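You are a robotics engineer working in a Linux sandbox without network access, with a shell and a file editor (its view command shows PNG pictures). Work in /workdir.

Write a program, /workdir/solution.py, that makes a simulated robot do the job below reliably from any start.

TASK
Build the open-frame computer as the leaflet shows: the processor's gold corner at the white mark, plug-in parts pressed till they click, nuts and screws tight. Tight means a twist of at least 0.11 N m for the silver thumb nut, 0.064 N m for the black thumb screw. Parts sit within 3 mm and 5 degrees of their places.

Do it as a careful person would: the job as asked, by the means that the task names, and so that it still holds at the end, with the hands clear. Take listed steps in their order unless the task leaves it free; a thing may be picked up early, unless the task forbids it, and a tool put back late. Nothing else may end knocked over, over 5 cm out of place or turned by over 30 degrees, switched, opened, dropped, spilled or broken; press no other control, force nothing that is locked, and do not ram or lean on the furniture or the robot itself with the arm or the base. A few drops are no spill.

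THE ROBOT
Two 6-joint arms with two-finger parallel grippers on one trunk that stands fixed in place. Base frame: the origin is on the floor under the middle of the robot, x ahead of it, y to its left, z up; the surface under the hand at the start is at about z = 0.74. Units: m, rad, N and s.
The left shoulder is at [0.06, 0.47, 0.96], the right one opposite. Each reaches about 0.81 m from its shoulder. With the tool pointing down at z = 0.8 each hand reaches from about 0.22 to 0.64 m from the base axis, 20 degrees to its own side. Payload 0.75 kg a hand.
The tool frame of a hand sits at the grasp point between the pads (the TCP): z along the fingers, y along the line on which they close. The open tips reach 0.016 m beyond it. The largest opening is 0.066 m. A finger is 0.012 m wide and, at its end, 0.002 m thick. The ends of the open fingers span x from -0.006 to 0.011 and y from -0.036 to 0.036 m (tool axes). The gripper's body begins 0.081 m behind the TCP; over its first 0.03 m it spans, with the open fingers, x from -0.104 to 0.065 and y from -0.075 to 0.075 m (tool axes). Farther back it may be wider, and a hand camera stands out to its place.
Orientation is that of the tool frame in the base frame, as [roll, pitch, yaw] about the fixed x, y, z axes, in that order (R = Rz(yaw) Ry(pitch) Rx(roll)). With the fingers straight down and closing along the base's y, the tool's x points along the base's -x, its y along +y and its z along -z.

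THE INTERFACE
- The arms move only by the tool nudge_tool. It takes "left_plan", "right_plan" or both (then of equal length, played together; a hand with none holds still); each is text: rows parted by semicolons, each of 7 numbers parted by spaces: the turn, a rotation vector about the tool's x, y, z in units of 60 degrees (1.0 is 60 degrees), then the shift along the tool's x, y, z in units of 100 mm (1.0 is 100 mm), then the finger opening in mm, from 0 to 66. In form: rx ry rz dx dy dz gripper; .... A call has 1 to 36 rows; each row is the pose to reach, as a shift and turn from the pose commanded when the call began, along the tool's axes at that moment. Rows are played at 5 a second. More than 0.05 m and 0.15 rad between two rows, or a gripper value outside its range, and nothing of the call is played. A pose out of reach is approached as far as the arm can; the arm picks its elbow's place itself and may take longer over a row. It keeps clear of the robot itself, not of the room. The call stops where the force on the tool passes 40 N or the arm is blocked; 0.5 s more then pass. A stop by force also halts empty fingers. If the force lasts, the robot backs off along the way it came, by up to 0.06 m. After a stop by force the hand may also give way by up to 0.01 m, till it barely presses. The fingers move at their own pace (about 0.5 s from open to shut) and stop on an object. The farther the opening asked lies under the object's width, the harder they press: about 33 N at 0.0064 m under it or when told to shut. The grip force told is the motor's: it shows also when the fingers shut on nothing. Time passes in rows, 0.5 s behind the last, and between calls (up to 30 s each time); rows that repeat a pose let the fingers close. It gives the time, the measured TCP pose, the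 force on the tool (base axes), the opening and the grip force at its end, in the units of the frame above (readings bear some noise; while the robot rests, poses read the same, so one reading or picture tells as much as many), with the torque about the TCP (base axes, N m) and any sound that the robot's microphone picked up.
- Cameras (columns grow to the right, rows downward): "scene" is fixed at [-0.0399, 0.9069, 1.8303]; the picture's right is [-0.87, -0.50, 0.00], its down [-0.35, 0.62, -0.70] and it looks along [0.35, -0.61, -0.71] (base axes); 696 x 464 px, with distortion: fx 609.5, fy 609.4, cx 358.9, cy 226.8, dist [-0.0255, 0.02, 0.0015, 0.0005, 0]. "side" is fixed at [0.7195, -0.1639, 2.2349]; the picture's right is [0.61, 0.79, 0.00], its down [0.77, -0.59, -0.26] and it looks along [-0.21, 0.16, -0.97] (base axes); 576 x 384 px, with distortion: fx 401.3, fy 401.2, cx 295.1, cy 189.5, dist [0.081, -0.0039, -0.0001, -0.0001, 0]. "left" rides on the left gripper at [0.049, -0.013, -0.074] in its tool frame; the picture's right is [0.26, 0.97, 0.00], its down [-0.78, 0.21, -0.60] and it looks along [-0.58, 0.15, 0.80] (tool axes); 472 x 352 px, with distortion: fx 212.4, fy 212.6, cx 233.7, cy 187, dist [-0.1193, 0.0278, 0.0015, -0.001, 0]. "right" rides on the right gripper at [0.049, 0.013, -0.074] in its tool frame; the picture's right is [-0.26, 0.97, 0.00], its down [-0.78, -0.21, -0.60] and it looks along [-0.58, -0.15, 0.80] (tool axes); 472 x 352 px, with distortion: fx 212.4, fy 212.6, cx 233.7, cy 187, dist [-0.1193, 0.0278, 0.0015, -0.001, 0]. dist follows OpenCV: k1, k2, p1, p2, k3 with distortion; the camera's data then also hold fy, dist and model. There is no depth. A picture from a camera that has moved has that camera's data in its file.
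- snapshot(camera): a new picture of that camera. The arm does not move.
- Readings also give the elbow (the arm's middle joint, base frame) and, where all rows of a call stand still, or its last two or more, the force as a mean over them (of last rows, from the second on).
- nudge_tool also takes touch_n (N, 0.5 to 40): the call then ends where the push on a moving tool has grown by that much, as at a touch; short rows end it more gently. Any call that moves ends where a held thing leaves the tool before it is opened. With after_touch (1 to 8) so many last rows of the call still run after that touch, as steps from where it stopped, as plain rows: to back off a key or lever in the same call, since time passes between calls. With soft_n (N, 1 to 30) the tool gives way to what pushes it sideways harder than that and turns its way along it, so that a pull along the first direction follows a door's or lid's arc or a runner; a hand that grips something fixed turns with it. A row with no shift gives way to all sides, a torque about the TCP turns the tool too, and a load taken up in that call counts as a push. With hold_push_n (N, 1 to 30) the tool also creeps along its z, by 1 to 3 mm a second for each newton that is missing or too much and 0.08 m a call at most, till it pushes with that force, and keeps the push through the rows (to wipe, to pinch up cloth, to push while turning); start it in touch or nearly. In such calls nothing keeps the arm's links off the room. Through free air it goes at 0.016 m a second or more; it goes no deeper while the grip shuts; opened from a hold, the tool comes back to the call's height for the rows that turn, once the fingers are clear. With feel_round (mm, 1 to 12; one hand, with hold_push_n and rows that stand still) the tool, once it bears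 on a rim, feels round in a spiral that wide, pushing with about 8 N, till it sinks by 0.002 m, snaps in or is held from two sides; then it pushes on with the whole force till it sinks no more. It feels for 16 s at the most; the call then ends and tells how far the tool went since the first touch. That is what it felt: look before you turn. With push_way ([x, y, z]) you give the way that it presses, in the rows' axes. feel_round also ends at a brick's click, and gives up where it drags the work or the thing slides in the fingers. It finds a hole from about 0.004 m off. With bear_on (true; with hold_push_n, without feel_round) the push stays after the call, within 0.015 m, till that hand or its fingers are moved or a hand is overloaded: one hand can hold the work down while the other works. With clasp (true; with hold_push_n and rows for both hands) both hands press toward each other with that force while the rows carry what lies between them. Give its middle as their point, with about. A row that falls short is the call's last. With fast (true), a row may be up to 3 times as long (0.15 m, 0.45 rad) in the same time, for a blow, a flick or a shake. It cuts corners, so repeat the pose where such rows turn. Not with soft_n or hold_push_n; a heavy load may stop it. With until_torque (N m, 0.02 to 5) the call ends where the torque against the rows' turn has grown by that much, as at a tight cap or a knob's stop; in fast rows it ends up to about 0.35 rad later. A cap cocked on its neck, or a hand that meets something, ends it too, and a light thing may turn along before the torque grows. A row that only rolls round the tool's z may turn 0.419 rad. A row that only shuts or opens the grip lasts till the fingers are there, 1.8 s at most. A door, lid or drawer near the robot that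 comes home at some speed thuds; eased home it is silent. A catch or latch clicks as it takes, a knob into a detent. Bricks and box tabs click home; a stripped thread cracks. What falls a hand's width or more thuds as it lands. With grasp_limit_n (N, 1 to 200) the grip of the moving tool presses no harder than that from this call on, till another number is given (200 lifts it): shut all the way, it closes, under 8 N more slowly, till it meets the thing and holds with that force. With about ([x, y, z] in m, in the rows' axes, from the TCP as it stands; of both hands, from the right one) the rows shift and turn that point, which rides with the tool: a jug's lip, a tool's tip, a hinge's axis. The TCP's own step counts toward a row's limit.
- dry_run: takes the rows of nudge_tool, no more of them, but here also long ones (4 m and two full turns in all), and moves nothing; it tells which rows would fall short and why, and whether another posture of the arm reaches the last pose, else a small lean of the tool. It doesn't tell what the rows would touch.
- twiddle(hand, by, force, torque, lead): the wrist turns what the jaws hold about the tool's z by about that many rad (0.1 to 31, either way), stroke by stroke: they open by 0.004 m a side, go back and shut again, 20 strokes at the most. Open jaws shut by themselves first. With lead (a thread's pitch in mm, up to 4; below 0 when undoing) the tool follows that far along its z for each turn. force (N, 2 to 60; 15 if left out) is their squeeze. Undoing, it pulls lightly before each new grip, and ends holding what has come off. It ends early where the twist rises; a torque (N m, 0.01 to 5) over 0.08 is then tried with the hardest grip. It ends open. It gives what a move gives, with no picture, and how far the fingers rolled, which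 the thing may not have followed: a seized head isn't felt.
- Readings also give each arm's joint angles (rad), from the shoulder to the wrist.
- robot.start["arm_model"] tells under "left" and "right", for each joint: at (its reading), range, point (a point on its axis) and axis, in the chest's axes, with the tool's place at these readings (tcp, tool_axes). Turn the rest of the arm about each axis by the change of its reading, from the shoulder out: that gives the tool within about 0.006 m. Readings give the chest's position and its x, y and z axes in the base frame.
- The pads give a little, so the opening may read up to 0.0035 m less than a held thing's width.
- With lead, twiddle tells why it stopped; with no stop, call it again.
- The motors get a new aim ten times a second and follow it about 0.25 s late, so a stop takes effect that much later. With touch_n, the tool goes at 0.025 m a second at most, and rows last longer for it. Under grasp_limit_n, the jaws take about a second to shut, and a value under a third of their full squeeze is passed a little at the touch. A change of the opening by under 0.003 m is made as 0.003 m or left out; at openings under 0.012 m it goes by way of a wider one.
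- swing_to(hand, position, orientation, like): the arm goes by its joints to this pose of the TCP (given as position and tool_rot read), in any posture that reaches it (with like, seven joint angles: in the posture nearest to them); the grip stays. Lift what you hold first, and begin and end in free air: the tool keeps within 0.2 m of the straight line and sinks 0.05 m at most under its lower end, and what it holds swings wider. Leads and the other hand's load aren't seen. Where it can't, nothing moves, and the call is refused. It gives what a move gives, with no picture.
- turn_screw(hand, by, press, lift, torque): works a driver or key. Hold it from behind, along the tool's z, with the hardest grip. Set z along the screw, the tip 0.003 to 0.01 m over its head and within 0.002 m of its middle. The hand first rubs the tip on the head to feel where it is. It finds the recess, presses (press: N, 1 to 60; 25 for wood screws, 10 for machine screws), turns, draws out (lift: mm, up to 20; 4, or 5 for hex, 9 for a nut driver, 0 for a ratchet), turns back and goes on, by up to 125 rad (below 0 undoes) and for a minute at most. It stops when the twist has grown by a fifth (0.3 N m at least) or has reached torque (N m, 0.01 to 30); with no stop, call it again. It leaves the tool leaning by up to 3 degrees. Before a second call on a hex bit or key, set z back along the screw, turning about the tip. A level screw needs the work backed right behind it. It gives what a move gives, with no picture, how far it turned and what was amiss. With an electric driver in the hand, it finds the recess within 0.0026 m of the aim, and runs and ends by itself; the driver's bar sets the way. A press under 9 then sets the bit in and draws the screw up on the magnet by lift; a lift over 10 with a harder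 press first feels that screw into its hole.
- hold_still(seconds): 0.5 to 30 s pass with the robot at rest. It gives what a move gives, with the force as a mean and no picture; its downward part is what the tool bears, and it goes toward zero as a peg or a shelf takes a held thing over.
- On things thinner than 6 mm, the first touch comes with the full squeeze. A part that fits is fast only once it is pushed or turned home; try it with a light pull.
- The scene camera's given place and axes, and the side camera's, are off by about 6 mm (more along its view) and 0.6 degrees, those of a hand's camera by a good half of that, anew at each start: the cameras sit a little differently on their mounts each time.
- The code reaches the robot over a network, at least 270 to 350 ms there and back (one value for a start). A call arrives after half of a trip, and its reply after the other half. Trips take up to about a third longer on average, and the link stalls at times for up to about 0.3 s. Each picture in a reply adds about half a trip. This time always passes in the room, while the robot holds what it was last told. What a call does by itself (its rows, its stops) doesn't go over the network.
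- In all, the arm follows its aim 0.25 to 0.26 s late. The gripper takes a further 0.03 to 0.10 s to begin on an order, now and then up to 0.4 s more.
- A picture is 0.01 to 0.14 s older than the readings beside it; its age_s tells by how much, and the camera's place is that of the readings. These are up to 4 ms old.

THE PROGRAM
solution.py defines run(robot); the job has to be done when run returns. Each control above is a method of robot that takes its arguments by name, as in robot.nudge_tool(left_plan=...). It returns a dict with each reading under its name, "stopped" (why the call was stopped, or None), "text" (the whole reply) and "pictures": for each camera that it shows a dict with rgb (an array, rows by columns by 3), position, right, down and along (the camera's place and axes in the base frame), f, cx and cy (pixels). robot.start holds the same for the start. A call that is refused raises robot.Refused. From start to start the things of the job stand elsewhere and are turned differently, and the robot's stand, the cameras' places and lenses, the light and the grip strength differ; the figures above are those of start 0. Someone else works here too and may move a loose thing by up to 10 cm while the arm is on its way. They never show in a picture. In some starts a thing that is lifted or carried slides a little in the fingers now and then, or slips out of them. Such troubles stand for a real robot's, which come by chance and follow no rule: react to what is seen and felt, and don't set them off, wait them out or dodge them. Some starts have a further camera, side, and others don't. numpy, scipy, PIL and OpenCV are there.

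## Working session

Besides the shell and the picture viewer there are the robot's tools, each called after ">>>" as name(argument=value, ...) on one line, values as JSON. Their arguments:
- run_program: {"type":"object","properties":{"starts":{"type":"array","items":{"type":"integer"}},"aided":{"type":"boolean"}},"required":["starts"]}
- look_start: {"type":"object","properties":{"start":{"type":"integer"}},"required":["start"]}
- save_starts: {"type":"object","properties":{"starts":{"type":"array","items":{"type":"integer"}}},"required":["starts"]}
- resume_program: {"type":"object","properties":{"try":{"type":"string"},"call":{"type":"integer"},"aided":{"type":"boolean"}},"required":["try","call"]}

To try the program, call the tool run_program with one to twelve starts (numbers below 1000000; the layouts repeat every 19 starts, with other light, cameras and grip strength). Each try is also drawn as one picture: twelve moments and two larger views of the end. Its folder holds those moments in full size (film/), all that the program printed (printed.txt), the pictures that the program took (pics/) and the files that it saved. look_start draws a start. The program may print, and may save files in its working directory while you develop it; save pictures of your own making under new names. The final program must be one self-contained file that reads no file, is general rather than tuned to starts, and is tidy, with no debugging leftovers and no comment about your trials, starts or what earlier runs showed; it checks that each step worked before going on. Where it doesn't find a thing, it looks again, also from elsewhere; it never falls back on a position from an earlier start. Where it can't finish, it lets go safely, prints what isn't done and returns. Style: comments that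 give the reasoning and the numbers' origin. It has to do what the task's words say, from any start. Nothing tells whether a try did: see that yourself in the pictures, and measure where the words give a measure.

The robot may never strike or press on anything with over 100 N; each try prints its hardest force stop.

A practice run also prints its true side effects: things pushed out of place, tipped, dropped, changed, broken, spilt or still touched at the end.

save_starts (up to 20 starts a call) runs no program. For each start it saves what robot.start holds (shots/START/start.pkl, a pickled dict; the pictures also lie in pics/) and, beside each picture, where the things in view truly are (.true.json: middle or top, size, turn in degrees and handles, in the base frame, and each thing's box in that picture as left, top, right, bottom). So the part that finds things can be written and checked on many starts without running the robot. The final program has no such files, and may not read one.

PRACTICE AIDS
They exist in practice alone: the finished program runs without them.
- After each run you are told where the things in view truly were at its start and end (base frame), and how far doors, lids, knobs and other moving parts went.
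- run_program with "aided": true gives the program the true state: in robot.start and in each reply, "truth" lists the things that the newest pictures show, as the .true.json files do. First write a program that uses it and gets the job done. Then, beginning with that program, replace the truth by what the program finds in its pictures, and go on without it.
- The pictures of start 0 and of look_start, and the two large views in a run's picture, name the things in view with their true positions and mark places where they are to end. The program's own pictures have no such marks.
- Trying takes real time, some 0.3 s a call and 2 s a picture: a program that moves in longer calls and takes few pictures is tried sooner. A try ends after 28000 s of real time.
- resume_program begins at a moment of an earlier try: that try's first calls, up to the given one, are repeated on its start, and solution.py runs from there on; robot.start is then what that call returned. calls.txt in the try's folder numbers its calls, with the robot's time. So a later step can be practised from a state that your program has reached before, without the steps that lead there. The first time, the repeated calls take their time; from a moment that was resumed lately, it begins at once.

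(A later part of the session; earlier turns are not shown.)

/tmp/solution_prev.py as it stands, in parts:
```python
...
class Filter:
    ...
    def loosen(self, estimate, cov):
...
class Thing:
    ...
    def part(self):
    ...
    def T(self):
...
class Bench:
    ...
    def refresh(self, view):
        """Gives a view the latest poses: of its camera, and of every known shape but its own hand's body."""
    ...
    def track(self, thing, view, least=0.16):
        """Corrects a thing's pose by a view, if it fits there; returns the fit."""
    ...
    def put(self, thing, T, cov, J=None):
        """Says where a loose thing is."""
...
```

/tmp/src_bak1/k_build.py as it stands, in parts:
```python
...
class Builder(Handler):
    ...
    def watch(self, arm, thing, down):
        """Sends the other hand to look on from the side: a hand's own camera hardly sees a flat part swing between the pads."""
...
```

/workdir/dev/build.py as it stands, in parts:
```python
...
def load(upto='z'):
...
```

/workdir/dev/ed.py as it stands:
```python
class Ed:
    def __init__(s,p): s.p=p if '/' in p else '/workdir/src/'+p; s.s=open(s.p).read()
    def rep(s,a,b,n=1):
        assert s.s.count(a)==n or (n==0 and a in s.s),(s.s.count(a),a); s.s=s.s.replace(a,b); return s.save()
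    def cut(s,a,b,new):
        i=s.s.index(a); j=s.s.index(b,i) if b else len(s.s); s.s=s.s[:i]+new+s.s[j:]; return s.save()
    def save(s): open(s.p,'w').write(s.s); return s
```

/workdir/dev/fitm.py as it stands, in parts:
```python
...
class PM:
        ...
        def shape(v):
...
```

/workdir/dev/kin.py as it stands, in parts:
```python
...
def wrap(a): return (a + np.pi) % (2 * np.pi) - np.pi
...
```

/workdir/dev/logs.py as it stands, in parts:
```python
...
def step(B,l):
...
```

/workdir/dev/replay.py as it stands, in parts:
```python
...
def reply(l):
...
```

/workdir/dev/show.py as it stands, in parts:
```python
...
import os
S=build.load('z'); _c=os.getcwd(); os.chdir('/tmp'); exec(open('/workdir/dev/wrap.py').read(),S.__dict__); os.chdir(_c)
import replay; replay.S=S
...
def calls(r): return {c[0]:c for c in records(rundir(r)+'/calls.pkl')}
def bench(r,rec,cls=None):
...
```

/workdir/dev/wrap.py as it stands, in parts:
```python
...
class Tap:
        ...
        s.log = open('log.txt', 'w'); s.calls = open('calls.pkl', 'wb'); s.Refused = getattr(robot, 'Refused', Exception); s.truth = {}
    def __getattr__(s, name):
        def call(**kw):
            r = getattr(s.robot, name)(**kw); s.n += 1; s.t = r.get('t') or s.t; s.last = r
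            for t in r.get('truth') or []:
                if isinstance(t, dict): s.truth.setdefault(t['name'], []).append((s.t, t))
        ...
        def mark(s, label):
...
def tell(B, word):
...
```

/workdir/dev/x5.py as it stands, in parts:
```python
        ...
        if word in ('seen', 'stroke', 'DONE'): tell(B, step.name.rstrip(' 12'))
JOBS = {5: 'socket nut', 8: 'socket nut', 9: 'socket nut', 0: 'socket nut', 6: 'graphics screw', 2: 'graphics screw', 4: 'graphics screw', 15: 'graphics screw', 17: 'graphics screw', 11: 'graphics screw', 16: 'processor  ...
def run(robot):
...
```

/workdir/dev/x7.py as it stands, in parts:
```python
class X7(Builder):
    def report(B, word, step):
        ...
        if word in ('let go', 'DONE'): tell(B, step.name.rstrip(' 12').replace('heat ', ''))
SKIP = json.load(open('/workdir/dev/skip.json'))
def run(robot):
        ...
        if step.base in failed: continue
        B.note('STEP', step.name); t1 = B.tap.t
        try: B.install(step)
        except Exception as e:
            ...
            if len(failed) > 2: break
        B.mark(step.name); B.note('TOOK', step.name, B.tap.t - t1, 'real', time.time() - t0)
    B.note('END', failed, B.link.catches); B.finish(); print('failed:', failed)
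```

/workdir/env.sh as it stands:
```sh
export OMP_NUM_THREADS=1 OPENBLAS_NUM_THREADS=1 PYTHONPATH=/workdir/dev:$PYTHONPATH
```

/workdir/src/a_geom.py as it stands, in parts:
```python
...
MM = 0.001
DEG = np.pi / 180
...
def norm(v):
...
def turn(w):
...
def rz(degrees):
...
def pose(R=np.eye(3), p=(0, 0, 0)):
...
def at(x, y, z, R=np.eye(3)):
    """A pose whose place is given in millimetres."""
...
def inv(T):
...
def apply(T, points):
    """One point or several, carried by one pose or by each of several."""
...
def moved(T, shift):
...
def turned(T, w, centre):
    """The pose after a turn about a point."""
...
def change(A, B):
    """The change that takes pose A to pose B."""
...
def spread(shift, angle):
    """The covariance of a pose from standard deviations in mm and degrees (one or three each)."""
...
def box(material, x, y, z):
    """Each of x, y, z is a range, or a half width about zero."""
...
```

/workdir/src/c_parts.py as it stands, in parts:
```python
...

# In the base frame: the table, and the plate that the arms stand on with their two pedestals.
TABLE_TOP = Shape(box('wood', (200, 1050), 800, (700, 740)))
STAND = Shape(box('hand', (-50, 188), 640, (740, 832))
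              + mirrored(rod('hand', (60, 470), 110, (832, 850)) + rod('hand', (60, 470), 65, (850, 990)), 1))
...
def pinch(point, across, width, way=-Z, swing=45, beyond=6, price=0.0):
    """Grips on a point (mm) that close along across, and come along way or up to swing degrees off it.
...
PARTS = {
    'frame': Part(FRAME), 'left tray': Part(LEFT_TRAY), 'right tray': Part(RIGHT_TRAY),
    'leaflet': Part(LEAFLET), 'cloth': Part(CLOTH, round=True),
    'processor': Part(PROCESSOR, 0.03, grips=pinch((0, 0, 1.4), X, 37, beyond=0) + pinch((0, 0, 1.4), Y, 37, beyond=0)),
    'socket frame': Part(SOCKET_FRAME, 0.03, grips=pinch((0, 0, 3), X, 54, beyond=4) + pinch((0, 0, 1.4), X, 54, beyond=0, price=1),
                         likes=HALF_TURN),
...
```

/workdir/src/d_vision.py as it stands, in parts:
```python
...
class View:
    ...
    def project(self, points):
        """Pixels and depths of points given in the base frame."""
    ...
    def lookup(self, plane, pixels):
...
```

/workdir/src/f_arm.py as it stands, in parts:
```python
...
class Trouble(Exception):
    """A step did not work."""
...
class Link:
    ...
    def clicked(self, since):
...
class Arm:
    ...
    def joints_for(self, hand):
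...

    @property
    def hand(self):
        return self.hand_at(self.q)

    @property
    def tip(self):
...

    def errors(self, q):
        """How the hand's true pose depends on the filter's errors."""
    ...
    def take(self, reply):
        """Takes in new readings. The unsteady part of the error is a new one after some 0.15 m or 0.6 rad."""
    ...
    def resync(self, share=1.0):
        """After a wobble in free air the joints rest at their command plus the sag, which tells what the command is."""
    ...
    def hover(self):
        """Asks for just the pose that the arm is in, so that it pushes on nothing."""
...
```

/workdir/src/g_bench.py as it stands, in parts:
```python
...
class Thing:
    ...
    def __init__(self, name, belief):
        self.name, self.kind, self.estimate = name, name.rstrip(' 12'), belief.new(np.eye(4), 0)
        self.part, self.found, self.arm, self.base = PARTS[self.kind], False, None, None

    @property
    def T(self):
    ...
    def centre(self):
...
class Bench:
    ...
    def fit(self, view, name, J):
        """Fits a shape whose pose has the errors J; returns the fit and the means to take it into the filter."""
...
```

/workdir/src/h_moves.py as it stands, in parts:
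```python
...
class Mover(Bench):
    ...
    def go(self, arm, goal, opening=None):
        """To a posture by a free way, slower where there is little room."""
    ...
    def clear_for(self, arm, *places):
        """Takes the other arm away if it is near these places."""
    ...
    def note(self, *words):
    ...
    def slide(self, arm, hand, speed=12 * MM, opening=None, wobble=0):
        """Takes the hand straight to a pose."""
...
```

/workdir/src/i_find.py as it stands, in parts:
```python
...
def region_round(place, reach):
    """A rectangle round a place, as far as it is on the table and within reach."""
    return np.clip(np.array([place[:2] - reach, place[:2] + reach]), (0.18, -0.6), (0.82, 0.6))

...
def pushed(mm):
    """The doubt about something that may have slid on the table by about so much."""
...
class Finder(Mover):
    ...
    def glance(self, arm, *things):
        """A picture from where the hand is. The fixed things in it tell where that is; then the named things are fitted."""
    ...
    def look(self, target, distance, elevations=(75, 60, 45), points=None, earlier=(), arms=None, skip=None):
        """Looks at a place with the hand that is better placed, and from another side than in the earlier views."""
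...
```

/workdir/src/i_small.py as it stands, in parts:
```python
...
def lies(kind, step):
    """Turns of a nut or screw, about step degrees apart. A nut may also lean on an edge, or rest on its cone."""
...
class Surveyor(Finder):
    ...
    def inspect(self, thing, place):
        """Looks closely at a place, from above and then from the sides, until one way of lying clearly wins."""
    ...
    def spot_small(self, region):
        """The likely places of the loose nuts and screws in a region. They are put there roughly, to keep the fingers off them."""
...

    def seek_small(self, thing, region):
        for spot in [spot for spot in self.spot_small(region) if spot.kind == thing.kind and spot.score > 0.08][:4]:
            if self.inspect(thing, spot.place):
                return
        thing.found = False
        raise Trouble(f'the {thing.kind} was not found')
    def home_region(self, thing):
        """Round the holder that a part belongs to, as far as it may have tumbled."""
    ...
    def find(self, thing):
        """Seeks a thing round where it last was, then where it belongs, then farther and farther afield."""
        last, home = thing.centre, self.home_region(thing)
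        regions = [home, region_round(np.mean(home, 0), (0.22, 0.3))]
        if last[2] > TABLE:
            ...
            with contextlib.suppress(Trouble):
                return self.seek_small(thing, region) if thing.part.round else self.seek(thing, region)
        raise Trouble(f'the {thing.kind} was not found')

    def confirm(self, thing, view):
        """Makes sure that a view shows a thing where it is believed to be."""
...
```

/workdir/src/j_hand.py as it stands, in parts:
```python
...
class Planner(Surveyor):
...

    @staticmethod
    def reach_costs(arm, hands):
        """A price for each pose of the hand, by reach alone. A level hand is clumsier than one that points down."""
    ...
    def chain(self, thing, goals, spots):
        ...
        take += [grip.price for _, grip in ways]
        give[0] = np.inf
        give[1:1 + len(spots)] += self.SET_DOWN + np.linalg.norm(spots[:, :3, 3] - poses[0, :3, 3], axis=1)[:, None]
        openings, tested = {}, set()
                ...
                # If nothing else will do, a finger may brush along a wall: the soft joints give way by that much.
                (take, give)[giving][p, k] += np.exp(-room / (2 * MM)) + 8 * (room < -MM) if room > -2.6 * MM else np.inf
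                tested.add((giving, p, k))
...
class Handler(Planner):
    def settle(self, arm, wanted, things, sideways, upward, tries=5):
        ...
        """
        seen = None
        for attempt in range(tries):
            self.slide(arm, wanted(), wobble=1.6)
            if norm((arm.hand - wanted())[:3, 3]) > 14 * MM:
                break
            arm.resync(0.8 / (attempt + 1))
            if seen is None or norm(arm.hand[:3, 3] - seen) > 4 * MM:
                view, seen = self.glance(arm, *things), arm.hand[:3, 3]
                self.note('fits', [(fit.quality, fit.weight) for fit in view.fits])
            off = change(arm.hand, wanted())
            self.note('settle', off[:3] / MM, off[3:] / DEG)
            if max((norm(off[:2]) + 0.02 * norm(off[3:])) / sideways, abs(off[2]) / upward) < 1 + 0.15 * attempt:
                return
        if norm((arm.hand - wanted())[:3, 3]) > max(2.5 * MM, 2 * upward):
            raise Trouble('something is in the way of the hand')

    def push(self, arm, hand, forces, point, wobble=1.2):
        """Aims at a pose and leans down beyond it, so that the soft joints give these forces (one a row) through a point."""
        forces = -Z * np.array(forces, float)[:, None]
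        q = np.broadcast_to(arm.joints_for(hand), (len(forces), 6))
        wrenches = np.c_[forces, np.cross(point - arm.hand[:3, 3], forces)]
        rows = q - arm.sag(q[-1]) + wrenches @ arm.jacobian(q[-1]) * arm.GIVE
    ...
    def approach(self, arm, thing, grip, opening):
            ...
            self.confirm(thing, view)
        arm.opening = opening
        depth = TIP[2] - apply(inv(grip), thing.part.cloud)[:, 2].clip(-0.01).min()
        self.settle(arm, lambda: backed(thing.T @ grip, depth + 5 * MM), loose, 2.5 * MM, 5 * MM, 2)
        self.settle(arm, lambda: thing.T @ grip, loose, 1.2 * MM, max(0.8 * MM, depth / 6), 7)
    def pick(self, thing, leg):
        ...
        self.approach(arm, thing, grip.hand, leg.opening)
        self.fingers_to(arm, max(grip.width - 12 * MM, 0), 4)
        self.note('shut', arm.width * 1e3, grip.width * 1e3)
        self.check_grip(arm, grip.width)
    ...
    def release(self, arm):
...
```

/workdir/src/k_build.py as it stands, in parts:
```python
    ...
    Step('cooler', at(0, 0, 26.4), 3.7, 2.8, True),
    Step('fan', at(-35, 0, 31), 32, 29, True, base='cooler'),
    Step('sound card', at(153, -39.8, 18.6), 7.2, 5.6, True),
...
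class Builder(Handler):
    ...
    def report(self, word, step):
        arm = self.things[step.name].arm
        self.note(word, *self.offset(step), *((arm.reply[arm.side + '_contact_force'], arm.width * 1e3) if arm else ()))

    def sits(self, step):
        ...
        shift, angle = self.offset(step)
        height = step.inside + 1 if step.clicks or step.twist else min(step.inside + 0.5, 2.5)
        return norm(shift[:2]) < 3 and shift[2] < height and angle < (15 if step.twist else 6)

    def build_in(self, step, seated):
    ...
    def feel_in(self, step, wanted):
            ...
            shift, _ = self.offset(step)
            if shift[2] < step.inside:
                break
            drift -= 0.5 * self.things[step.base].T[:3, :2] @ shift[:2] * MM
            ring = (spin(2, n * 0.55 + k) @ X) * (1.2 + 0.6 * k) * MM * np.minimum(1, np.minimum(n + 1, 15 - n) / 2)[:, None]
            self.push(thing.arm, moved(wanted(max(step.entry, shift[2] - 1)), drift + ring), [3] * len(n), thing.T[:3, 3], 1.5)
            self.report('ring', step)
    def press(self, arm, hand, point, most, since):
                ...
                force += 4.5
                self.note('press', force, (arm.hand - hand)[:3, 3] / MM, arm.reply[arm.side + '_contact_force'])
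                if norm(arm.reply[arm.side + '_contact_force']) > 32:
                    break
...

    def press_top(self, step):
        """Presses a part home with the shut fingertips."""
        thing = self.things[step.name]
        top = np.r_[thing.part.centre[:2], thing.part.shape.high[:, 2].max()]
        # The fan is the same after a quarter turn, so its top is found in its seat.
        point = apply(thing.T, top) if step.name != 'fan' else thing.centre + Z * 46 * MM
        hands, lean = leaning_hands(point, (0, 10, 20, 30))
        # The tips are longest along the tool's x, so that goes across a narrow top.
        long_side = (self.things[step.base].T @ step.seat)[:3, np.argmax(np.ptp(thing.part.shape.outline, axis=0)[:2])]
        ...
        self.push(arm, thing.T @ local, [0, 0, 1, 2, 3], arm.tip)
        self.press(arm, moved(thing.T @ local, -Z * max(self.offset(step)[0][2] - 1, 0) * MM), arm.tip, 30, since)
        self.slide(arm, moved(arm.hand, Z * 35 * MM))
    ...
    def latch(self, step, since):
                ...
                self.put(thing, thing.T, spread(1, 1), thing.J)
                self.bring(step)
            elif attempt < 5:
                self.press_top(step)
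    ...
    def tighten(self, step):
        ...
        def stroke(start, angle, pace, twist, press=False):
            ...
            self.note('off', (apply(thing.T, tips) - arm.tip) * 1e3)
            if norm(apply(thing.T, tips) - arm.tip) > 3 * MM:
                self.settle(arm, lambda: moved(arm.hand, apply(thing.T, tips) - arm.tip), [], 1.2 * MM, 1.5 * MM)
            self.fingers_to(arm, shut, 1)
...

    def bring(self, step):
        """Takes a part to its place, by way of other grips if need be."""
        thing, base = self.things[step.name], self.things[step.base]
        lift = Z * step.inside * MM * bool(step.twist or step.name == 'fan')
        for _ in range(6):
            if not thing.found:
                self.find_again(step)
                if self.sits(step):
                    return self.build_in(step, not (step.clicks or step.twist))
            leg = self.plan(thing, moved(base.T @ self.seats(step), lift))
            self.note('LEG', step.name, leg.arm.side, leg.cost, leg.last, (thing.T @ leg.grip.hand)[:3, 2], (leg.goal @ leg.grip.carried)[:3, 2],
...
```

View /tmp/a.png

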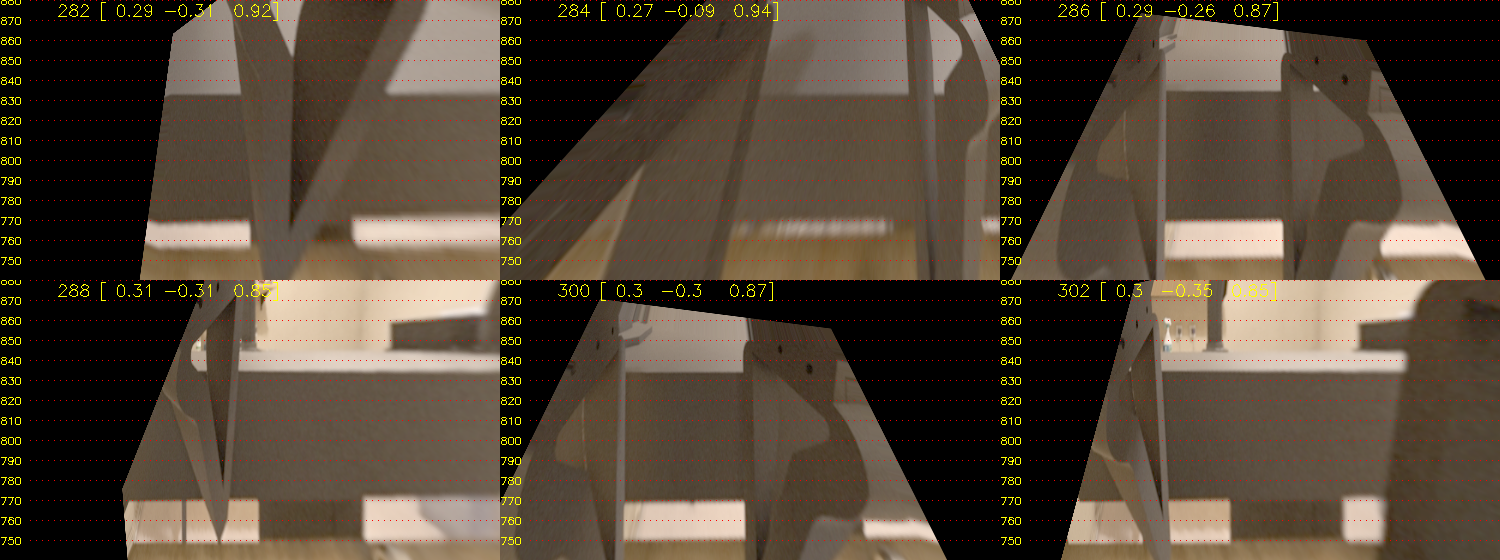

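```bash
cd /workdir; . ./env.sh; cat > /tmp/e2.py <<'EOF'
import sys; sys.path.insert(0,'/workdir/dev')
from ed import Ed
e=Ed('c_parts.py')
e.rep("# In the base frame: the table, and the plate that the arms stand on with their two pedestals.","# In the base frame: the table, and the beam over its edge that the arms stand on, with their two pedestals.")
e.rep("box('wood', (200, 1050), 800, (700, 740))","box('wood', (170, 1050), 800, (700, 740))")
e.rep("box('hand', (-50, 188), 640, (740, 832))","box('hand', (-50, 183), 640, (769, 836))")
e.rep("grips=pinch((0, 0, 1.4), X, 37, beyond=0) + pinch((0, 0, 1.4), Y, 37, beyond=0))","grips=pinch((0, 0, 3), X, 34.2, beyond=0) + pinch((0, 0, 3), Y, 34.2, beyond=0))")
e=Ed('i_find.py')
e.rep("(0.18, -0.6), (0.82, 0.6))","(0.17, -0.6), (0.82, 0.6))")
e=Ed('i_small.py')
e.rep("""    def seek_small(self, thing, region):
        for spot in [spot for spot in self.spot_small(region) if spot.kind == thing.kind and spot.score > 0.08][:4]:
            if self.inspect(thing, spot.place):
                return
""","""    def seek_small(self, thing, region, rejected):
        spots = [spot for spot in self.spot_small(region) if spot.kind == thing.kind and spot.score > 0.02
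                 and all(norm(spot.place - place) > 10 * MM for place in rejected)]
        for spot in spots[:4]:
            if self.inspect(thing, spot.place):
                return
            rejected.append(spot.place)
""")
e.rep("""        last, home = thing.centre, self.home_region(thing)
""","""        last, home, rejected = thing.centre, self.home_region(thing), []
""")
e.rep("self.seek_small(thing, region) if","self.seek_small(thing, region, rejected) if")
e.rep("""    def confirm(self, thing, view):""","""    def find_gold(self, thing):
        \"\"\"The processor's outline is the same after a quarter turn. Only the yellow of one corner tells how it lies.\"\"\"
        turns, corner = pose(rz(np.arange(4) * 90)), np.array([(-18, 18, 2), (-18, 15, 2), (-15, 18, 2), (-16, 16, 2)]) * MM
        views, yellow = [], 0
        for _ in range(3):
            views.append(self.look(thing.centre, 0.125, (85, 75, 60), apply(thing.T @ turns, corner[0] + Z * 4 * MM), views, skip=thing))
            self.track(thing, views[-1])
            yellow += views[-1].lookup(views[-1].image[..., 2], views[-1].project(apply(thing.T @ turns, corner))[0]).mean(1)
            self.note('gold', yellow)
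            if np.diff(np.sort(yellow))[-1] > 0.3:
                break
        thing.estimate.value = thing.estimate.value @ turns[np.argmax(yellow)]

    def confirm(self, thing, view):""")
EOF
python3 /tmp/e2.py; cat src/b_mat.py; cat > /tmp/v4.py <<'EOF'
import sys; sys.path.insert(0,'/workdir/dev')
from show import *
V=views('22_113'); vs=[]
B,arm=bench('22_113',V[284])
for n in (280,282,284):
    B,arm=bench('22_113',V[n]); B.link.robot.snapshot=lambda camera:{'pictures':{camera:V[n]['pic']}}
    vs.append(B.refresh(B.glance(arm)))
B.sweep=lambda region: vs; B.note=lambda *w: print(*w)
B.spot_small(B.home_region(B.things['nut 2']))
EOF
cd dev; python3 /tmp/v4.py
```

```text
# Materials, as measured in the hands' pictures on faces that look up: log brightness, redness and
# yellowness (see opponent), how much the first and the other two vary, and whether the material
# mirrors its surroundings, in which case an edge on it may go from light to dark either way.
MATERIALS = dict(
    unknown=(4.4, 0.12, 0.35, 0.6, 0.3, 1), hand=(3.4, 0.12, 0.33, 0.35, 0.09, 0), wood=(4.85, 0.23, 0.68, 0.25, 0.07, 0),
    mat=(4.35, -0.06, -0.01, 0.28, 0.06, 0), board=(4.05, -0.28, 0.19, 0.28, 0.11, 0), metal=(4.65, 0.08, 0.27, 0.4, 0.11, 1),
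    white=(4.88, 0.06, 0.22, 0.33, 0.07, 0), black=(3.55, 0.08, 0.2, 0.35, 0.09, 0), grey=(4.0, 0.05, 0.17, 0.35, 0.08, 0),
    gold=(4.3, 0.35, 1.35, 0.4, 0.22, 0), blue=(4.03, -0.09, -0.35, 0.25, 0.1, 0), navy=(3.85, -0.58, -0.82, 0.3, 0.25, 0),
    red=(3.72, 1.5, 1.05, 0.3, 0.28, 0), orange=(4.5, 0.79, 1.22, 0.25, 0.2, 0), teal=(4.45, -0.7, -0.13, 0.3, 0.22, 0),
    purple=(4.05, 0.48, -0.29, 0.25, 0.18, 0), copper=(4.2, 0.7, 1.35, 0.35, 0.22, 0), fins=(4.25, 0.1, 0.27, 0.45, 0.13, 1),
    sky=(4.3, -0.25, -0.1, 0.36, 0.22, 0))
MATERIAL = {name: k for k, name in enumerate(MATERIALS)}
COLOUR, SCATTER, SHINY = np.split(np.array(list(MATERIALS.values()), np.float32), [3, 5], axis=1)
SHINY = SHINY[:, 0] > 0


marks s0.51@232,-304 s0.45@234,-256 s0.40@263,-350 s0.39@312,-236 n0.27@227,-259 s0.25@266,-341 n0.20@228,-303 n0.11@194,-112 n-0.03@232,-271
```

```bash
cd /workdir; . ./env.sh; cat > /tmp/s1.py <<'EOF'
import sys,re,glob; sys.path.insert(0,'/workdir/dev')
import pickle,numpy as np
def records(f):
    with open(f,'rb') as h:
        while True:
            try: yield pickle.load(h)
            except EOFError: return
R=[]
for d in glob.glob('/workdir/runs/022_*'):
    C={c[0]:c for c in records(d+'/calls.pkl')}
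    for l in open(d+'/log.txt'):
        w=l.split()
        if len(w)>3 and w[2]=='settle':
            n=int(w[0]); 
            while C[n][1]!='nudge_tool': n-=1
            c=C[n]; side='left' if 'left_plan' in c[2] else 'right'
            off=[float(x) for x in re.findall(r'\[(.*?)\]',l)[0].split()]
            R.append([*c[3][side+'_contact_force'],*off,int(d.split('start')[1]),n])
R=np.array(R); print(len(R))
F=np.linalg.norm(R[:,:3],axis=1)
print('Fz pct',np.percentile(R[:,2],[1,10,50,90,97,99,100]).round(1)); print('|F|',np.percentile(F,[50,90,97,99,100]).round(1))
np.set_printoptions(suppress=True,linewidth=150)
print(R[np.argsort(-R[:,2])[:22]])
EOF
python3 /tmp/s1.py
```

```text
784
Fz pct [-6.3 -3.8 -1.5  0.8  4.5 25.3 29.6]
|F| [ 4.3 10.6 15.6 25.5 29.7]
[[  0.2  -0.3  29.6  -5.1  -1.7  -6.6  99.  289. ]
 [ -0.9   3.1  29.3  -5.2  -3.1  -7.3 112.  135. ]
 [ -3.9  -2.7  29.3  -5.5  -1.7  -6.4  99.  290. ]
 [ -0.7  -0.2  29.   -5.   -1.9  -6.5  99.  288. ]
 [ -2.    1.3  28.   -5.4  -3.5  -7.6 112.  157. ]
 [ -1.9  -1.5  28.   -6.2  -2.9  -7.2 112.  112. ]
 [ -1.4   2.3  27.5  -4.8  -3.9  -8.  112.   90. ]
 [ -1.6  -1.6  25.4  -4.2  -1.9  -6.9  99.  287. ]
 [  2.8   3.9  25.3  -2.   -0.8  -2.6  99.  330. ]
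 [  2.6   4.   24.7  -2.   -0.7  -2.6  99.  331. ]
 [  0.8   2.   24.3  -1.9  -1.   -2.8  99.  329. ]
 [  0.5   2.3  23.2  -5.5  -4.6  -7.7 112.  179. ]
 [  0.7   3.1  22.7  -1.9  -1.   -2.8  99.  328. ]
 [  0.4   2.7  19.   -1.9  -1.1  -3.   99.  327. ]
 [ -0.6   1.1  15.6  -1.7  -1.4  -3.   99.  326. ]
 [ -3.4  -2.6  14.2  -3.3  -1.8  -6.9  99.  285. ]
 [ -2.2  -1.5  10.3   0.5  -1.   -2.1 109.  133. ]
 [  0.6   2.9   9.6  -1.9  -1.5  -3.1  99.  324. ]
 [ -3.    1.3   8.5   1.2  -1.3  -0.5 109.  135. ]
 [ -3.7   0.9   8.3   1.2  -1.3  -0.1 109.  137. ]
 [ -4.2   1.6   7.7   1.3  -1.3  -0.2 109.  136. ]
 [ -4.    1.4   7.4   1.2  -1.2   0.3 109.  138. ]]
```

```bash
cd /workdir; . ./env.sh; cat > /tmp/e3.py <<'EOF'
import sys; sys.path.insert(0,'/workdir/dev')
from ed import Ed
e=Ed('f_arm.py')
e.rep("""    def errors(self, q):""","""    @property
    def force(self):
        return np.array(self.reply[self.side + '_contact_force'])

    def errors(self, q):""")
e=Ed('g_bench.py')
e.rep("""        self.part, self.found, self.arm, self.base = PARTS[self.kind], False, None, None
""","""        self.part, self.found, self.arm, self.base = PARTS[self.kind], False, None, None
        self.tried = []  # the poses from which a hand has reached for it
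""")
e=Ed('j_hand.py')
e.rep("""        give[0] = np.inf
""","""        for tried in thing.tried:  # It is still there, so that grip has failed, and those like it may too.
            off = inv(tried) @ thing.T @ np.array([grip.hand for _, grip in ways])
            take[0] += 3 * np.exp(-(off[:, :3, 3] ** 2).sum(1) / (10 * MM) ** 2 - (2 - np.abs(off[:, 1, 1]) - off[:, 2, 2]) / 0.04)
        give[0] = np.inf
""")
e.rep("np.exp(-room / (2 * MM)) + 8 * (room < -MM) if","3 * np.exp(-room / (1.7 * MM)) + 4 * (room < -MM) if")
e.cut("        seen = None\n","    def push(","""        seen = None
        for attempt in range(tries):
            self.slide(arm, wanted(), 7 * MM, wobble=1.6)
            off = change(arm.hand, wanted())
            # After a wobble in free air the upward force reads under 5 N.
            if norm(off[:3]) > 14 * MM or arm.force[2] > 9:
                self.note('blocked', off[:3] / MM, arm.force)
                arm.hover()
                break
            arm.resync(0.8 / (attempt + 1))
            if seen is None or norm(arm.hand[:3, 3] - seen) > 4 * MM:
                view, seen = self.glance(arm, *things), arm.hand[:3, 3]
                self.note('fits', [(fit.quality, fit.weight) for fit in view.fits])
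            off = change(arm.hand, wanted())
            self.note('settle', off[:3] / MM, off[3:] / DEG)
            if max((norm(off[:2]) + 0.02 * norm(off[3:])) / sideways, abs(off[2]) / upward) < 1 + 0.15 * attempt:
                return
        if norm(off[:2]) > max(3 * MM, 2 * sideways) or abs(off[2]) > max(4 * MM, 2 * upward):
            raise Trouble('something is in the way of the hand')

""")
e.rep("""        arm.opening = opening
        depth""","""        arm.opening = opening
        thing.tried.append(thing.T @ grip)
        depth""")
e.rep("""        self.fingers_to(arm, max(grip.width - 12 * MM, 0), 4)
""","""        if thing.kind == 'processor':
            self.feel_for_lid(arm, grip.width, leg.opening)
        self.fingers_to(arm, max(grip.width - 12 * MM, 0), 4)
""")
e.rep("""    @staticmethod
    def check_grip""","""    def feel_for_lid(self, arm, width, wide):
        \"\"\"The processor's thin board slips out of the pads, and its lid is only 3 mm high.

        The opening tells which of the two the fingers have met. Once they are at the lid, their tips are stood on the board.
        \"\"\"
        for _ in range(5):
            self.fingers_to(arm, width - 12 * MM, 4)
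            self.note('lid?', arm.width * 1e3, arm.tip * 1e3)
            if -5 * MM < arm.width - width < 0:
                self.fingers_to(arm, width + 3 * MM)
                return self.push(arm, arm.hand, [1, 2], arm.tip, 1.0)
            hand = moved(arm.hand, Z * 1.6 * MM * np.sign(arm.width - width))
            self.fingers_to(arm, wide)
            self.settle(arm, lambda: hand, [], 1.5 * MM, 0.6 * MM, 4)

    @staticmethod
    def check_grip""")

e=Ed('k_build.py')
e.rep("Step('fan', at(-35, 0, 31), 32, 29, True, base='cooler')","Step('fan', at(-35, 0, 31), 32, 29, base='cooler')")
e.rep("""        self.note(word, *self.offset(step), *((arm.reply[arm.side + '_contact_force'], arm.width * 1e3) if arm else ()))
""","""        local = inv(self.things[step.base].T) @ self.things[step.name].T
        d = min((change(seat, local) for seat in self.seats(step)), key=lambda d: norm(d[3:]))
        self.note(word, d[:3] / MM, d[3:] / DEG, *((arm.force, arm.width * 1e3) if arm else ()))
""")
e.rep("""            if shift[2] < step.inside:
                break
            drift""","""            if k and shift[2] < step.inside + 1 and norm(shift[:2]) < 1.5:
                break
            drift""")
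e.rep("moved(wanted(max(step.entry, shift[2] - 1)), drift + ring)","moved(wanted(shift[2] - 0.5), drift + ring)")
e.rep("self.note('press', force, (arm.hand - hand)[:3, 3] / MM, arm.reply[arm.side + '_contact_force'])","self.note('press', force, (arm.hand - hand)[:3, 3] / MM, arm.force)")
e.rep("if norm(arm.reply[arm.side + '_contact_force']) > 32:","if norm(arm.force) > 28:")
EOF
python3 /tmp/e3.py; sed -n 88,102p src/k_build.py
```

```text
            ring = (spin(2, n * 0.55 + k) @ X) * (1.2 + 0.6 * k) * MM * np.minimum(1, np.minimum(n + 1, 15 - n) / 2)[:, None]
            self.push(thing.arm, moved(wanted(shift[2] - 0.5), drift + ring), [3] * len(n), thing.T[:3, 3], 1.5)
            self.report('ring', step)

    def press(self, arm, hand, point, most, since):
        """Presses harder step by step until a catch is heard to take, then eases off. The robot stops by itself at 40 N."""
        force = 2
        with contextlib.suppress(Stopped):
            while not self.link.clicked(since) and force < most and (arm.hand - hand)[2, 3] > -6 * MM:
                self.push(arm, hand, force + np.array([1.5, 3, 4.5]), point)
                force += 4.5
                self.note('press', force, (arm.hand - hand)[:3, 3] / MM, arm.force)
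                if norm(arm.force) > 28:
                    break
            self.push(arm, arm.hand, np.linspace(force, 1, 4)[1:], point)
```

```bash
cd /workdir; . ./env.sh; cat > /tmp/e4.py <<'EOF'
import sys; sys.path.insert(0,'/workdir/dev')
from ed import Ed
e=Ed('k_build.py')
e.cut("    def press(self","    def press_top(",'''    def press(self, arm, hand, point, most, since):
        """Presses harder step by step until a catch is heard to take, then eases off. The robot stops by itself at 40 N."""
        with contextlib.suppress(Stopped):
            for force in np.arange(6, 28, 3.5):
                self.push(arm, hand, force - np.array([2, 1, 0]), point)
                self.note('press', force, (arm.hand - hand)[:3, 3] / MM, arm.force)
                if self.link.clicked(since) or norm(arm.force) > most or (arm.hand - hand)[2, 3] < -5 * MM:
                    break
            self.push(arm, arm.hand, np.linspace(force, 1, 4)[1:], point)

    def press_home(self, step, wanted, since):
        thing = self.things[step.name]
        self.press(thing.arm, wanted(self.offset(step)[0][2] - 3), thing.T[:3, 3], 25, since)

    def insert(self, step, seat):
        """Puts the held part into its place, presses it home if it has a catch, and lets go."""
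        thing, base = self.things[step.name], self.things[step.base]
        arm, things, since = thing.arm, [base, thing][step.base == 'frame':], len(self.link.catches)
        # The fan's top ends level with the cooler's, which leaves no room for a finger. It slides down the rest of its guides by itself.
        last = 16 if step.name == 'fan' else step.inside - 1 if step.twist else 0

        def wanted(height):
            # The fan slides down along the cooler's fins, so it comes toward them from the side.
            aside = -base.T[:3, 0] * max(height - step.entry - 4, 0) * 0.7 * (step.name == 'fan')
            return self.hand_for(arm, moved(base.T @ seat, (Z * height + aside) * MM))

        self.clear_for(arm, base.T[:3, 3], (base.T @ seat)[:3, 3])
        self.go(arm, arm.joints_for(wanted(step.entry + 27)))
        arms = self.watch(arm, thing, (step.entry + 27) * MM)
        self.look_on(arms, step)
        self.report('over', step)
        for attempt in range(3):
            # The memory's slots have posts at their ends that stand 10 mm above the rim.
            hover = step.entry + (13 if thing.kind == 'memory' else 7)
            self.settle(arm, lambda: wanted(hover), things, 1.0 * MM, 3.5 * MM, 4)
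            self.look_on(arms[:1], step)
            self.report('hover', step)
            if norm(self.offset(step)[0][:2]) > 1.8 or self.offset(step)[1] > 2:
                self.settle(arm, lambda: wanted(hover), things, 1.0 * MM, 3.5 * MM, 3)
            self.feel_in(step, wanted)
            self.look_on(arms, step)
            self.report('seen', step)
            shift, angle = self.offset(step)
            if shift[2] > step.entry + 1 or norm(shift[:2]) > 3 or angle > 7:
                continue
            heights = np.r_[np.arange(shift[2], last, -2), min(last, shift[2])]
            self.push(arm, np.array([wanted(height) for height in heights]), [3 * (last < 10)] * len(heights), thing.T[:3, 3], 1.5)
            self.report('slid', step)
            if step.clicks:
                self.press_home(step, wanted, since)
            if self.link.clicked(since):
                break
            self.look_on(arms, step)
            self.report('home?', step)
            if self.offset(step)[0][2] < max(last + 3, min(step.inside, 3)) and (attempt or not step.clicks):
                self.push(arm, arm.hand, [2 * (last < 10), 1 * (last < 10)], thing.T[:3, 3])
                break
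        else:
            self.slide(arm, wanted(step.entry + 27))
            raise Trouble(f'the {thing.kind} does not go in')
        self.release(arm)
        self.belief.loosen(self.things['frame'].estimate, pushed(0.5))
        if not self.link.clicked(since):
            thing.estimate.value = moved(thing.T, -Z * (self.offset(step)[0][2] - 2) * MM * (step.name == 'fan'))
            self.belief.loosen(thing.estimate, spread(np.array([0.7, 0.7, 0.5 + last / 4]), 1))
            self.look_on(arms, step)
            self.report('let go', step)
            if not self.sits(step):
                raise Trouble(f'the {thing.kind} does not sit in its place')
        self.build_in(step, self.link.clicked(since) or not (step.clicks or step.twist))

''')
e.rep("""        height = step.inside + 1 if step.clicks or step.twist else min(step.inside + 0.5, 2.5)
        return norm(shift[:2]) < 3 and shift[2] < height and angle < (15 if step.twist else 6)
""","""        if step.name == 'fan':  # Between its guides it can only be at their foot, and it is hard to see against the fins.
            return norm(shift[:2]) < 6 and shift[2] < 10 and angle < 8
        height = step.inside + 1 if step.clicks or step.twist else min(step.inside + 0.5, 2.5)
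        return norm(shift[:2]) < 3 and shift[2] < height and angle < (15 if step.twist else 6)
""")
e.rep("""        top = np.r_[thing.part.centre[:2], thing.part.shape.high[:, 2].max()]
        # The fan is the same after a quarter turn, so its top is found in its seat.
        point = apply(thing.T, top) if step.name != 'fan' else thing.centre + Z * 46 * MM
        hands, lean = leaning_hands(point, (0, 10, 20, 30))
""","""        hands, lean = leaning_hands(apply(thing.T, np.r_[thing.part.centre[:2], thing.part.shape.high[:, 2].max()]), (0, 10, 20, 30))
""")
e.rep("""        self.press(arm, moved(thing.T @ local, -Z * max(self.offset(step)[0][2] - 1, 0) * MM), arm.tip, 30, since)""",
"""        self.press(arm, moved(thing.T @ local, Z * ((arm.hand - thing.T @ local)[2, 3] - 3 * MM)), arm.tip, 28, since)""")
e.rep("""                if self.sits(step):
                    return self.build_in(step, not (step.clicks or step.twist))
""","""            if step.name == 'processor' and not thing.arm:
                self.find_gold(thing)
            if not (thing.arm or anew) and self.sits(step):
                return self.build_in(step, not (step.clicks or step.twist))
""")
e.rep("""    def bring(self, step):
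        \"\"\"Takes a part to its place, by way of other grips if need be.\"\"\"""","""    def bring(self, step, anew=False):
        \"\"\"Takes a part to its place, by way of other grips if need be. With anew it is first taken out of that place.\"\"\"""")
e.rep("""                self.bring(step)
            elif attempt < 5:""","""                self.bring(step, True)
            elif attempt < 5:""")
e.rep("""        for _ in range(6):
            try:
                if not thing.base:
                    self.bring(step)
""","""        for attempt in range(7):
            try:
                if not thing.base:
                    self.bring(step, step.clicks and attempt % 2 and not self.link.clicked(since))
                if step.name == 'processor':
                    self.find_gold(thing)
                    if not self.sits(step):
                        self.put(thing, thing.T, spread(1, 1), thing.J)
                        raise Trouble('its gold corner is not at the mark')
""")
e.rep("""            if norm(apply(thing.T, tips) - arm.tip) > 3 * MM:
                self.settle(arm, lambda: moved(arm.hand, apply(thing.T, tips) - arm.tip), [], 1.2 * MM, 1.5 * MM)""",
"""            if norm(apply(thing.T, tips) - arm.tip) > 3 * MM:
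                self.settle(arm, lambda: moved(arm.hand, apply(thing.T, tips) - arm.tip), [], 1.5 * MM, 2.2 * MM)""")
EOF
python3 /tmp/e4.py
cat > dev/x8.py <<'EOF'
class X8(X7):
    def press_home(B, step, wanted, since):
        thing = B.things[step.name]; arm = thing.arm
        if thing.kind != 'memory': return super().press_home(step, wanted, since)
        R = B.things['frame'].T[:3, :3]
        def press():
            B.press(arm, wanted(B.offset(step)[0][2] - 3), thing.T[:3, 3], 20, since); B.report('pressed', step)
            return B.link.clicked(since)
        def probe(name, d, yaw=0, force=2):
            h = B.offset(step)[0][2] - 0.5
            hand = turned(moved(wanted(h), R @ np.array([*d, 0]) * MM), Z * yaw * DEG, thing.T[:3, 3])
            B.push(arm, hand, [force] * 4, thing.T[:3, 3], 1.5); B.report('probe ' + name, step)
        if press(): return
        B.glance(arm, thing); B.report('looked.', step); tell(B, 'memory module')
        s = np.sign(B.offset(step)[0][1])
        for group in ([('y-', (0, -4 * s)), ('y+', (0, 4 * s))], [('x+', (4, -2 * s)), ('x-', (-4, -2 * s))], [('yaw+', (0, 0), 3), ('yaw-', (0, 0), -3)]):
            for p in group: probe(*p)
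            probe('mid', (0, -0.5 * s))
            if press(): return
        B.glance(arm, thing); tell(B, 'memory module')
X7 = X8
EOF
python3 - <<'EOF'
import sys; sys.path.insert(0,'/workdir/dev')
from ed import Ed
e=Ed('/workdir/dev/wrap.py')
e.rep("""        def call(**kw):
""","""        def call(**kw):
            if s.t > getattr(s, 'cap', 1e9): s.cap = 1e9; raise TimeoutError('step cap')
""")
e.rep("""    def __getattr__(s, name):
""","""    cap = 1e9
    def __getattr__(s, name):
""")
e=Ed('/workdir/dev/x7.py')
e.rep("t1 = B.tap.t\n","t1 = B.tap.t; B.tap.cap = t1 + SKIP.get('cap', 700)\n")
e.rep("        B.mark(step.name);","        B.tap.cap = 1e9; B.mark(step.name);")
import json
json.dump({'cap':330, **{str(s):'memory' for s in (114,115,116,117,118,119,120,121)}, '122':'processor memory', '123':'processor memory','124':'processor memory','113':'socket nut'},open('/workdir/dev/skip.json','w'))
EOF
python3 dev/build.py dev/wrap.py dev/x7.py dev/x8.py; python3 dev/dry.py 5 processor,memory 2>&1 | tail -20
```

```text
NO ATTR reshape 598
2740 lines
         ~~~~~~~~~^^^^
  File "/workdir/src/k_build.py", line 329, in install
    self.bring(step, step.clicks and attempt % 2 and not self.link.clicked(since))
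    ~~~~~~~~~~^^^^^^^^^^^^^^^^^^^^^^^^^^^^^^^^^^^^^^^^^^^^^^^^^^^^^^^^^^^^^^^^^^^^
  File "/workdir/src/k_build.py", line 284, in bring
    self.find_gold(thing)
    ~~~~~~~~~~~~~~^^^^^^^
  File "/workdir/src/i_small.py", line 214, in find_gold
    self.track(thing, views[-1])
    ~~~~~~~~~~^^^^^^^^^^^^^^^^^^
  File "/workdir/src/g_bench.py", line 69, in track
    fit, accept = self.fit(view, thing.name, thing.J)
                  ~~~~~~~~^^^^^^^^^^^^^^^^^^^^^^^^^^^
  File "/workdir/src/g_bench.py", line 59, in fit
    T = self.refresh(view).scene[name][1]
        ~~~~~~~~~~~~^^^^^^
  File "/workdir/src/g_bench.py", line 48, in refresh
    view.T = view.arm.hand_at(view.q) @ view.arm.mount.value
             ^^^^^^^^
AttributeError: 'types.SimpleNamespace' object has no attribute 'arm'
```

```bash
cd /workdir; . ./env.sh; cat dev/dry.py
```

```text
"""dry.py layouts [steps]: the whole job on an ideal robot without pictures"""
from logs import *
import os, types, traceback
from mock import Mock
P=pickle.load(open('/workdir/dev/poses.pkl','rb'))
class Ideal(Mock):
    def __init__(s,n): super().__init__(n); s.o['stopped']=None; s.o['text']=''; s.B=None
    def nudge_tool(s,**kw):
        o=dict(super().nudge_tool(**kw))
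        for a in s.B.arms:
            q=a.ik(s.cmd[a.side]); T=a.fk(q+a.sag(q)); o[a.side+'_position']=T[:3,3]; o[a.side+'_tool_rot']=S.Rotation.from_matrix(T[:3,:3]).as_euler('xyz')
            o[a.side+'_width']=max(o[a.side+'_width'], s.B.holding.get(a.side,0)); o[a.side+'_contact_force']=o[a.side+'_wrist_torque']=np.zeros(3)
        if getattr(s,'tw',0):
            for a in s.B.arms:
                if a.side+'_plan' in kw: o[a.side+'_width']=max(s.tw,o[a.side+'_width'])
            if 'until_torque' in kw:
                s.n+=1
                if s.n>6:
                    o['stopped']='torque'
                    for a in s.B.arms:
                        if a.side+'_plan' in kw: s.cmd[a.side]=S.pose(S.Rotation.from_euler('xyz',o[a.side+'_tool_rot']).as_matrix(),o[a.side+'_position'])
        return o
    def twiddle(s,**kw):
        o=s.nudge_tool(); o['text']='twist'; return o
class Dry(S.Builder):
    verbose=False
    def __init__(s,n):
        r=Ideal(n); super().__init__(r); r.B=s; s.holding={}; s.floor=S.TABLE; s.clutter=np.zeros(S.MAP.SHAPE,np.float32); s.r=r
        for a in s.arms: r.cmd[a.side]=a.command; s.fix(a)
        T=truth(n)
        for k,t in s.things.items():
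            p=P[n].get(k,T.get(k))
            if p is not None and t.kind=='screw' and os.environ.get('FLIP') and abs(p[2,2])<.5: p=S.turned(p,S.Z*np.pi,S.apply(p,t.part.shape.centre))
            if p is not None: s.put(t,p,S.spread(1,1))
    def note(s,*w):
        if s.verbose or w[0] in('LEG','TROUBLE','twist'): print('  ',round(s.r.o['t']),*[np.round(x,2) if isinstance(x,(float,np.ndarray)) else x for x in w])
    def glance(s,arm,*things):
        s.r.pics+=1; return types.SimpleNamespace(fits=[types.SimpleNamespace(quality=.5,weight=50) for t in things],T=arm.hand@arm.mount.value)
    def confirm(s,*a): pass
    def fix(s,a): a.hover=lambda: a.play([a.ik(a.command)-(a.sag(a.q) if a.reply['stopped'] else 0)])
    def push(s,arm,hand,forces,point,wobble=1.2): super().push(arm,hand,np.zeros(len(forces)),point,wobble)
    def pick(s,thing,leg): s.w=leg.grip.width; super().pick(thing,leg)
    def fingers_to(s,arm,opening,rows=2):
        s.holding[arm.side]=s.w-.001 if rows==4 else 0; super().fingers_to(arm,opening,rows)
    def find_swing(s,thing,grip,angles,arms): thing.estimate.value=S.inv(grip)
    def inspect(s,thing,place): thing.found=True; return True
    def find_again(s,step): s.things[step.name].found=True
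    def tighten(s,step): s.r.tw=s.things[step.name].part.grips[0].width-.001; s.r.n=0; super().tighten(step); s.r.tw=0
    def feel_in(s,step,wanted): s.slide(s.things[step.name].arm,wanted(step.inside-1))
    def press(s,arm,hand,point,most,clicks): s.link.catches.append(1)
if __name__=='__main__':
    for n in map(int,sys.argv[1].split(',')):
        B=Dry(n); print('== layout',n); B.verbose=len(sys.argv)>3
        for st in S.STEPS:
            if len(sys.argv)>2 and sys.argv[2]!='all' and not any(k in st.name for k in sys.argv[2].split(',')):
                B.put_on(B.things[st.name],B.things[st.base],st.seat,S.spread(1,1)); continue
            t=time.time()
            try: B.install(st)
            except S.Trouble as e:
                print('  TROUBLE',st.name,e)
                for a in B.arms:
                    if a.held: B.detach(a); B.holding[a.side]=0
                B.put_on(B.things[st.name],B.things[st.base],st.seat,S.spread(1,1))
            print('  cpu %.1f'%(time.time()-t),st.name)
        print('sim',round(B.r.o['t']),'calls',B.r.calls,'pics',B.r.pics)
```

```bash
cd /workdir; . ./env.sh; sed -i 's/    def confirm(s,\*a): pass/    def confirm(s,*a): pass\n    def find_gold(s,*a): pass/' dev/dry.py; python3 dev/dry.py 5,17 all 2>&1 | grep -v "LEG\|twist" | tail -34; cat > /tmp/v5.py <<'EOF'
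import sys; sys.path.insert(0,'/workdir/dev')
from show import *
for r in ('22_100','22_102','22_95','22_111'):
    V=views(r); k=0
    for n in sorted(V):
        if n>140: break
        B,arm=bench(r,V[n]); th=B.things['processor']
        if not th.found or th.arm: continue
        cam=(arm.hand@arm.mount.value)
        if np.linalg.norm(cam[:3,3]-th.centre)>.2: continue
        B.link.robot.snapshot=lambda camera:{'pictures':{camera:V[n]['pic']}}
        v=B.glance(arm,th)
        turns, corner = S.pose(S.rz(np.arange(4) * 90)), np.array([(-18, 18, 2), (-18, 15, 2), (-15, 18, 2), (-16, 16, 2)]) * .001
        print(r,n,round(v.fits[0].quality,2),v.lookup(v.image[..., 2], v.project(S.apply(th.T @ turns, corner))[0]).mean(1).round(2)); k+=1
        if k>4: break
EOF
cd dev; python3 /tmp/v5.py
```

```text
Still running in the background as job /tmp/bash_jobs.1000/b6b2d52ec741 (pid 9811).
```

```bash
cat /tmp/bash_jobs.1000/b6b2d52ec741/stdout; ps aux | grep python | head
```

```text
agent     9834  0.0  0.0   4320  2620 ?        S    15:40   0:00 grep python
```

```bash
kill -- -$(cat /tmp/bash_jobs.1000/b6b2d52ec741/pid); cd /workdir; . ./env.sh; timeout 100 python3 -u dev/dry.py 5 all 2>&1 | cut -c1-120 | tail -50
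```

```text
  cpu 0.7 fan
   712 LEG sound card right 0.58 True [-0.01  0.14 -0.99] [ 0.    0.13 -0.99] [ 0.51 -0.15  0.76] [0. 0. 1.] True
sound card: something is in the way of the hand; trying again
   719 TROUBLE sound card something is in the way of the hand
   726 LEG sound card right 1.59 True [-0.03  0.5  -0.86] [ 0.    0.5  -0.87] [ 0.51 -0.15  0.76] [0. 0. 1.] True
sound card: something is in the way of the hand; trying again
   737 TROUBLE sound card something is in the way of the hand
   743 LEG sound card right 2.35 True [-0.   -0.13 -0.99] [ 0.   -0.13 -0.99] [ 0.51 -0.15  0.76] [0. 0. 1.] True
sound card: something is in the way of the hand; trying again
   755 TROUBLE sound card something is in the way of the hand
   761 LEG sound card right 4.55 True [-0.02  0.39 -0.92] [ 0.    0.38 -0.92] [ 0.51 -0.15  0.76] [0. 0. 1.] True
sound card: something is in the way of the hand; trying again
   772 TROUBLE sound card something is in the way of the hand
   778 LEG sound card right 4.89 True [ 0.   -0.25 -0.97] [-0.   -0.26 -0.97] [ 0.51 -0.15  0.76] [0. 0. 1.] True
sound card: something is in the way of the hand; trying again
   789 TROUBLE sound card something is in the way of the hand
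   796 LEG sound card right 6.99 True [-0.01  0.14 -0.99] [ 0.    0.13 -0.99] [ 0.51 -0.15  0.76] [0. 0. 1.] True
sound card: something is in the way of the hand; trying again
   801 TROUBLE sound card something is in the way of the hand
   808 LEG sound card right 7.46 True [-0.03  0.5  -0.86] [ 0.    0.5  -0.87] [ 0.51 -0.15  0.76] [0. 0. 1.] True
sound card: something is in the way of the hand; trying again
   819 TROUBLE sound card something is in the way of the hand
  TROUBLE sound card the sound card could not be fitted
  cpu 5.5 sound card
   825 LEG graphics card right 18.41 False [ 0.46 -0.37 -0.81] [ 0.02  0.06 -1.  ] [ 0.57 -0.44  0.82] [ 0. -1.  0.] Fal
graphics card: something is in the way of the hand; trying again
   840 TROUBLE graphics card something is in the way of the hand
   846 LEG graphics card right 21.68 False [ 0.43 -0.26 -0.86] [-0.03  0.06 -1.  ] [ 0.55 -0.39  0.82] [ 0. -1.  0.] Fal
graphics card: something is in the way of the hand; trying again
   851 TROUBLE graphics card something is in the way of the hand
   858 LEG graphics card right 24.4 False [ 0.46 -0.37 -0.81] [-0.02  0.06 -1.  ] [ 0.56 -0.41  0.82] [ 0. -1.  0.] Fals
graphics card: something is in the way of the hand; trying again
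   863 TROUBLE graphics card something is in the way of the hand
   869 LEG graphics card right 27.39 False [ 0.43 -0.26 -0.86] [ 0.06 -0.01 -1.  ] [ 0.35 -0.51  0.82] [ 0. -1.  0.] Fal
graphics card: something is in the way of the hand; trying again
   874 TROUBLE graphics card something is in the way of the hand
   881 LEG graphics card right 30.5 False [ 0.46 -0.37 -0.81] [ 0.05 -0.04 -1.  ] [ 0.36 -0.48  0.82] [ 0. -1.  0.] Fals
graphics card: something is in the way of the hand; trying again
   886 TROUBLE graphics card something is in the way of the hand
   892 LEG graphics card right 32.74 False [ 0.43 -0.26 -0.86] [ 0.06 -0.02 -1.  ] [ 0.35 -0.51  0.82] [ 0. -1.  0.] Fal
graphics card: something is in the way of the hand; trying again
   897 TROUBLE graphics card something is in the way of the hand
   904 LEG graphics card right 35.22 False [ 0.46 -0.37 -0.81] [ 0.06 -0.02 -1.  ] [ 0.36 -0.51  0.82] [ 0. -1.  0.] Fal
graphics card: something is in the way of the hand; trying again
   909 TROUBLE graphics card something is in the way of the hand
  TROUBLE graphics card the graphics card could not be fitted
  cpu 9.0 graphics card
   915 LEG screw 1 right 9.45 True [-0.13 -0.34 -0.93] [-0.08  0.99  0.13] [ 0.45 -0.23  0.86] [ 0. -0.  1.] True
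screw 1: something is in the way of the hand; trying again
   923 TROUBLE screw 1 something is in the way of the hand
```

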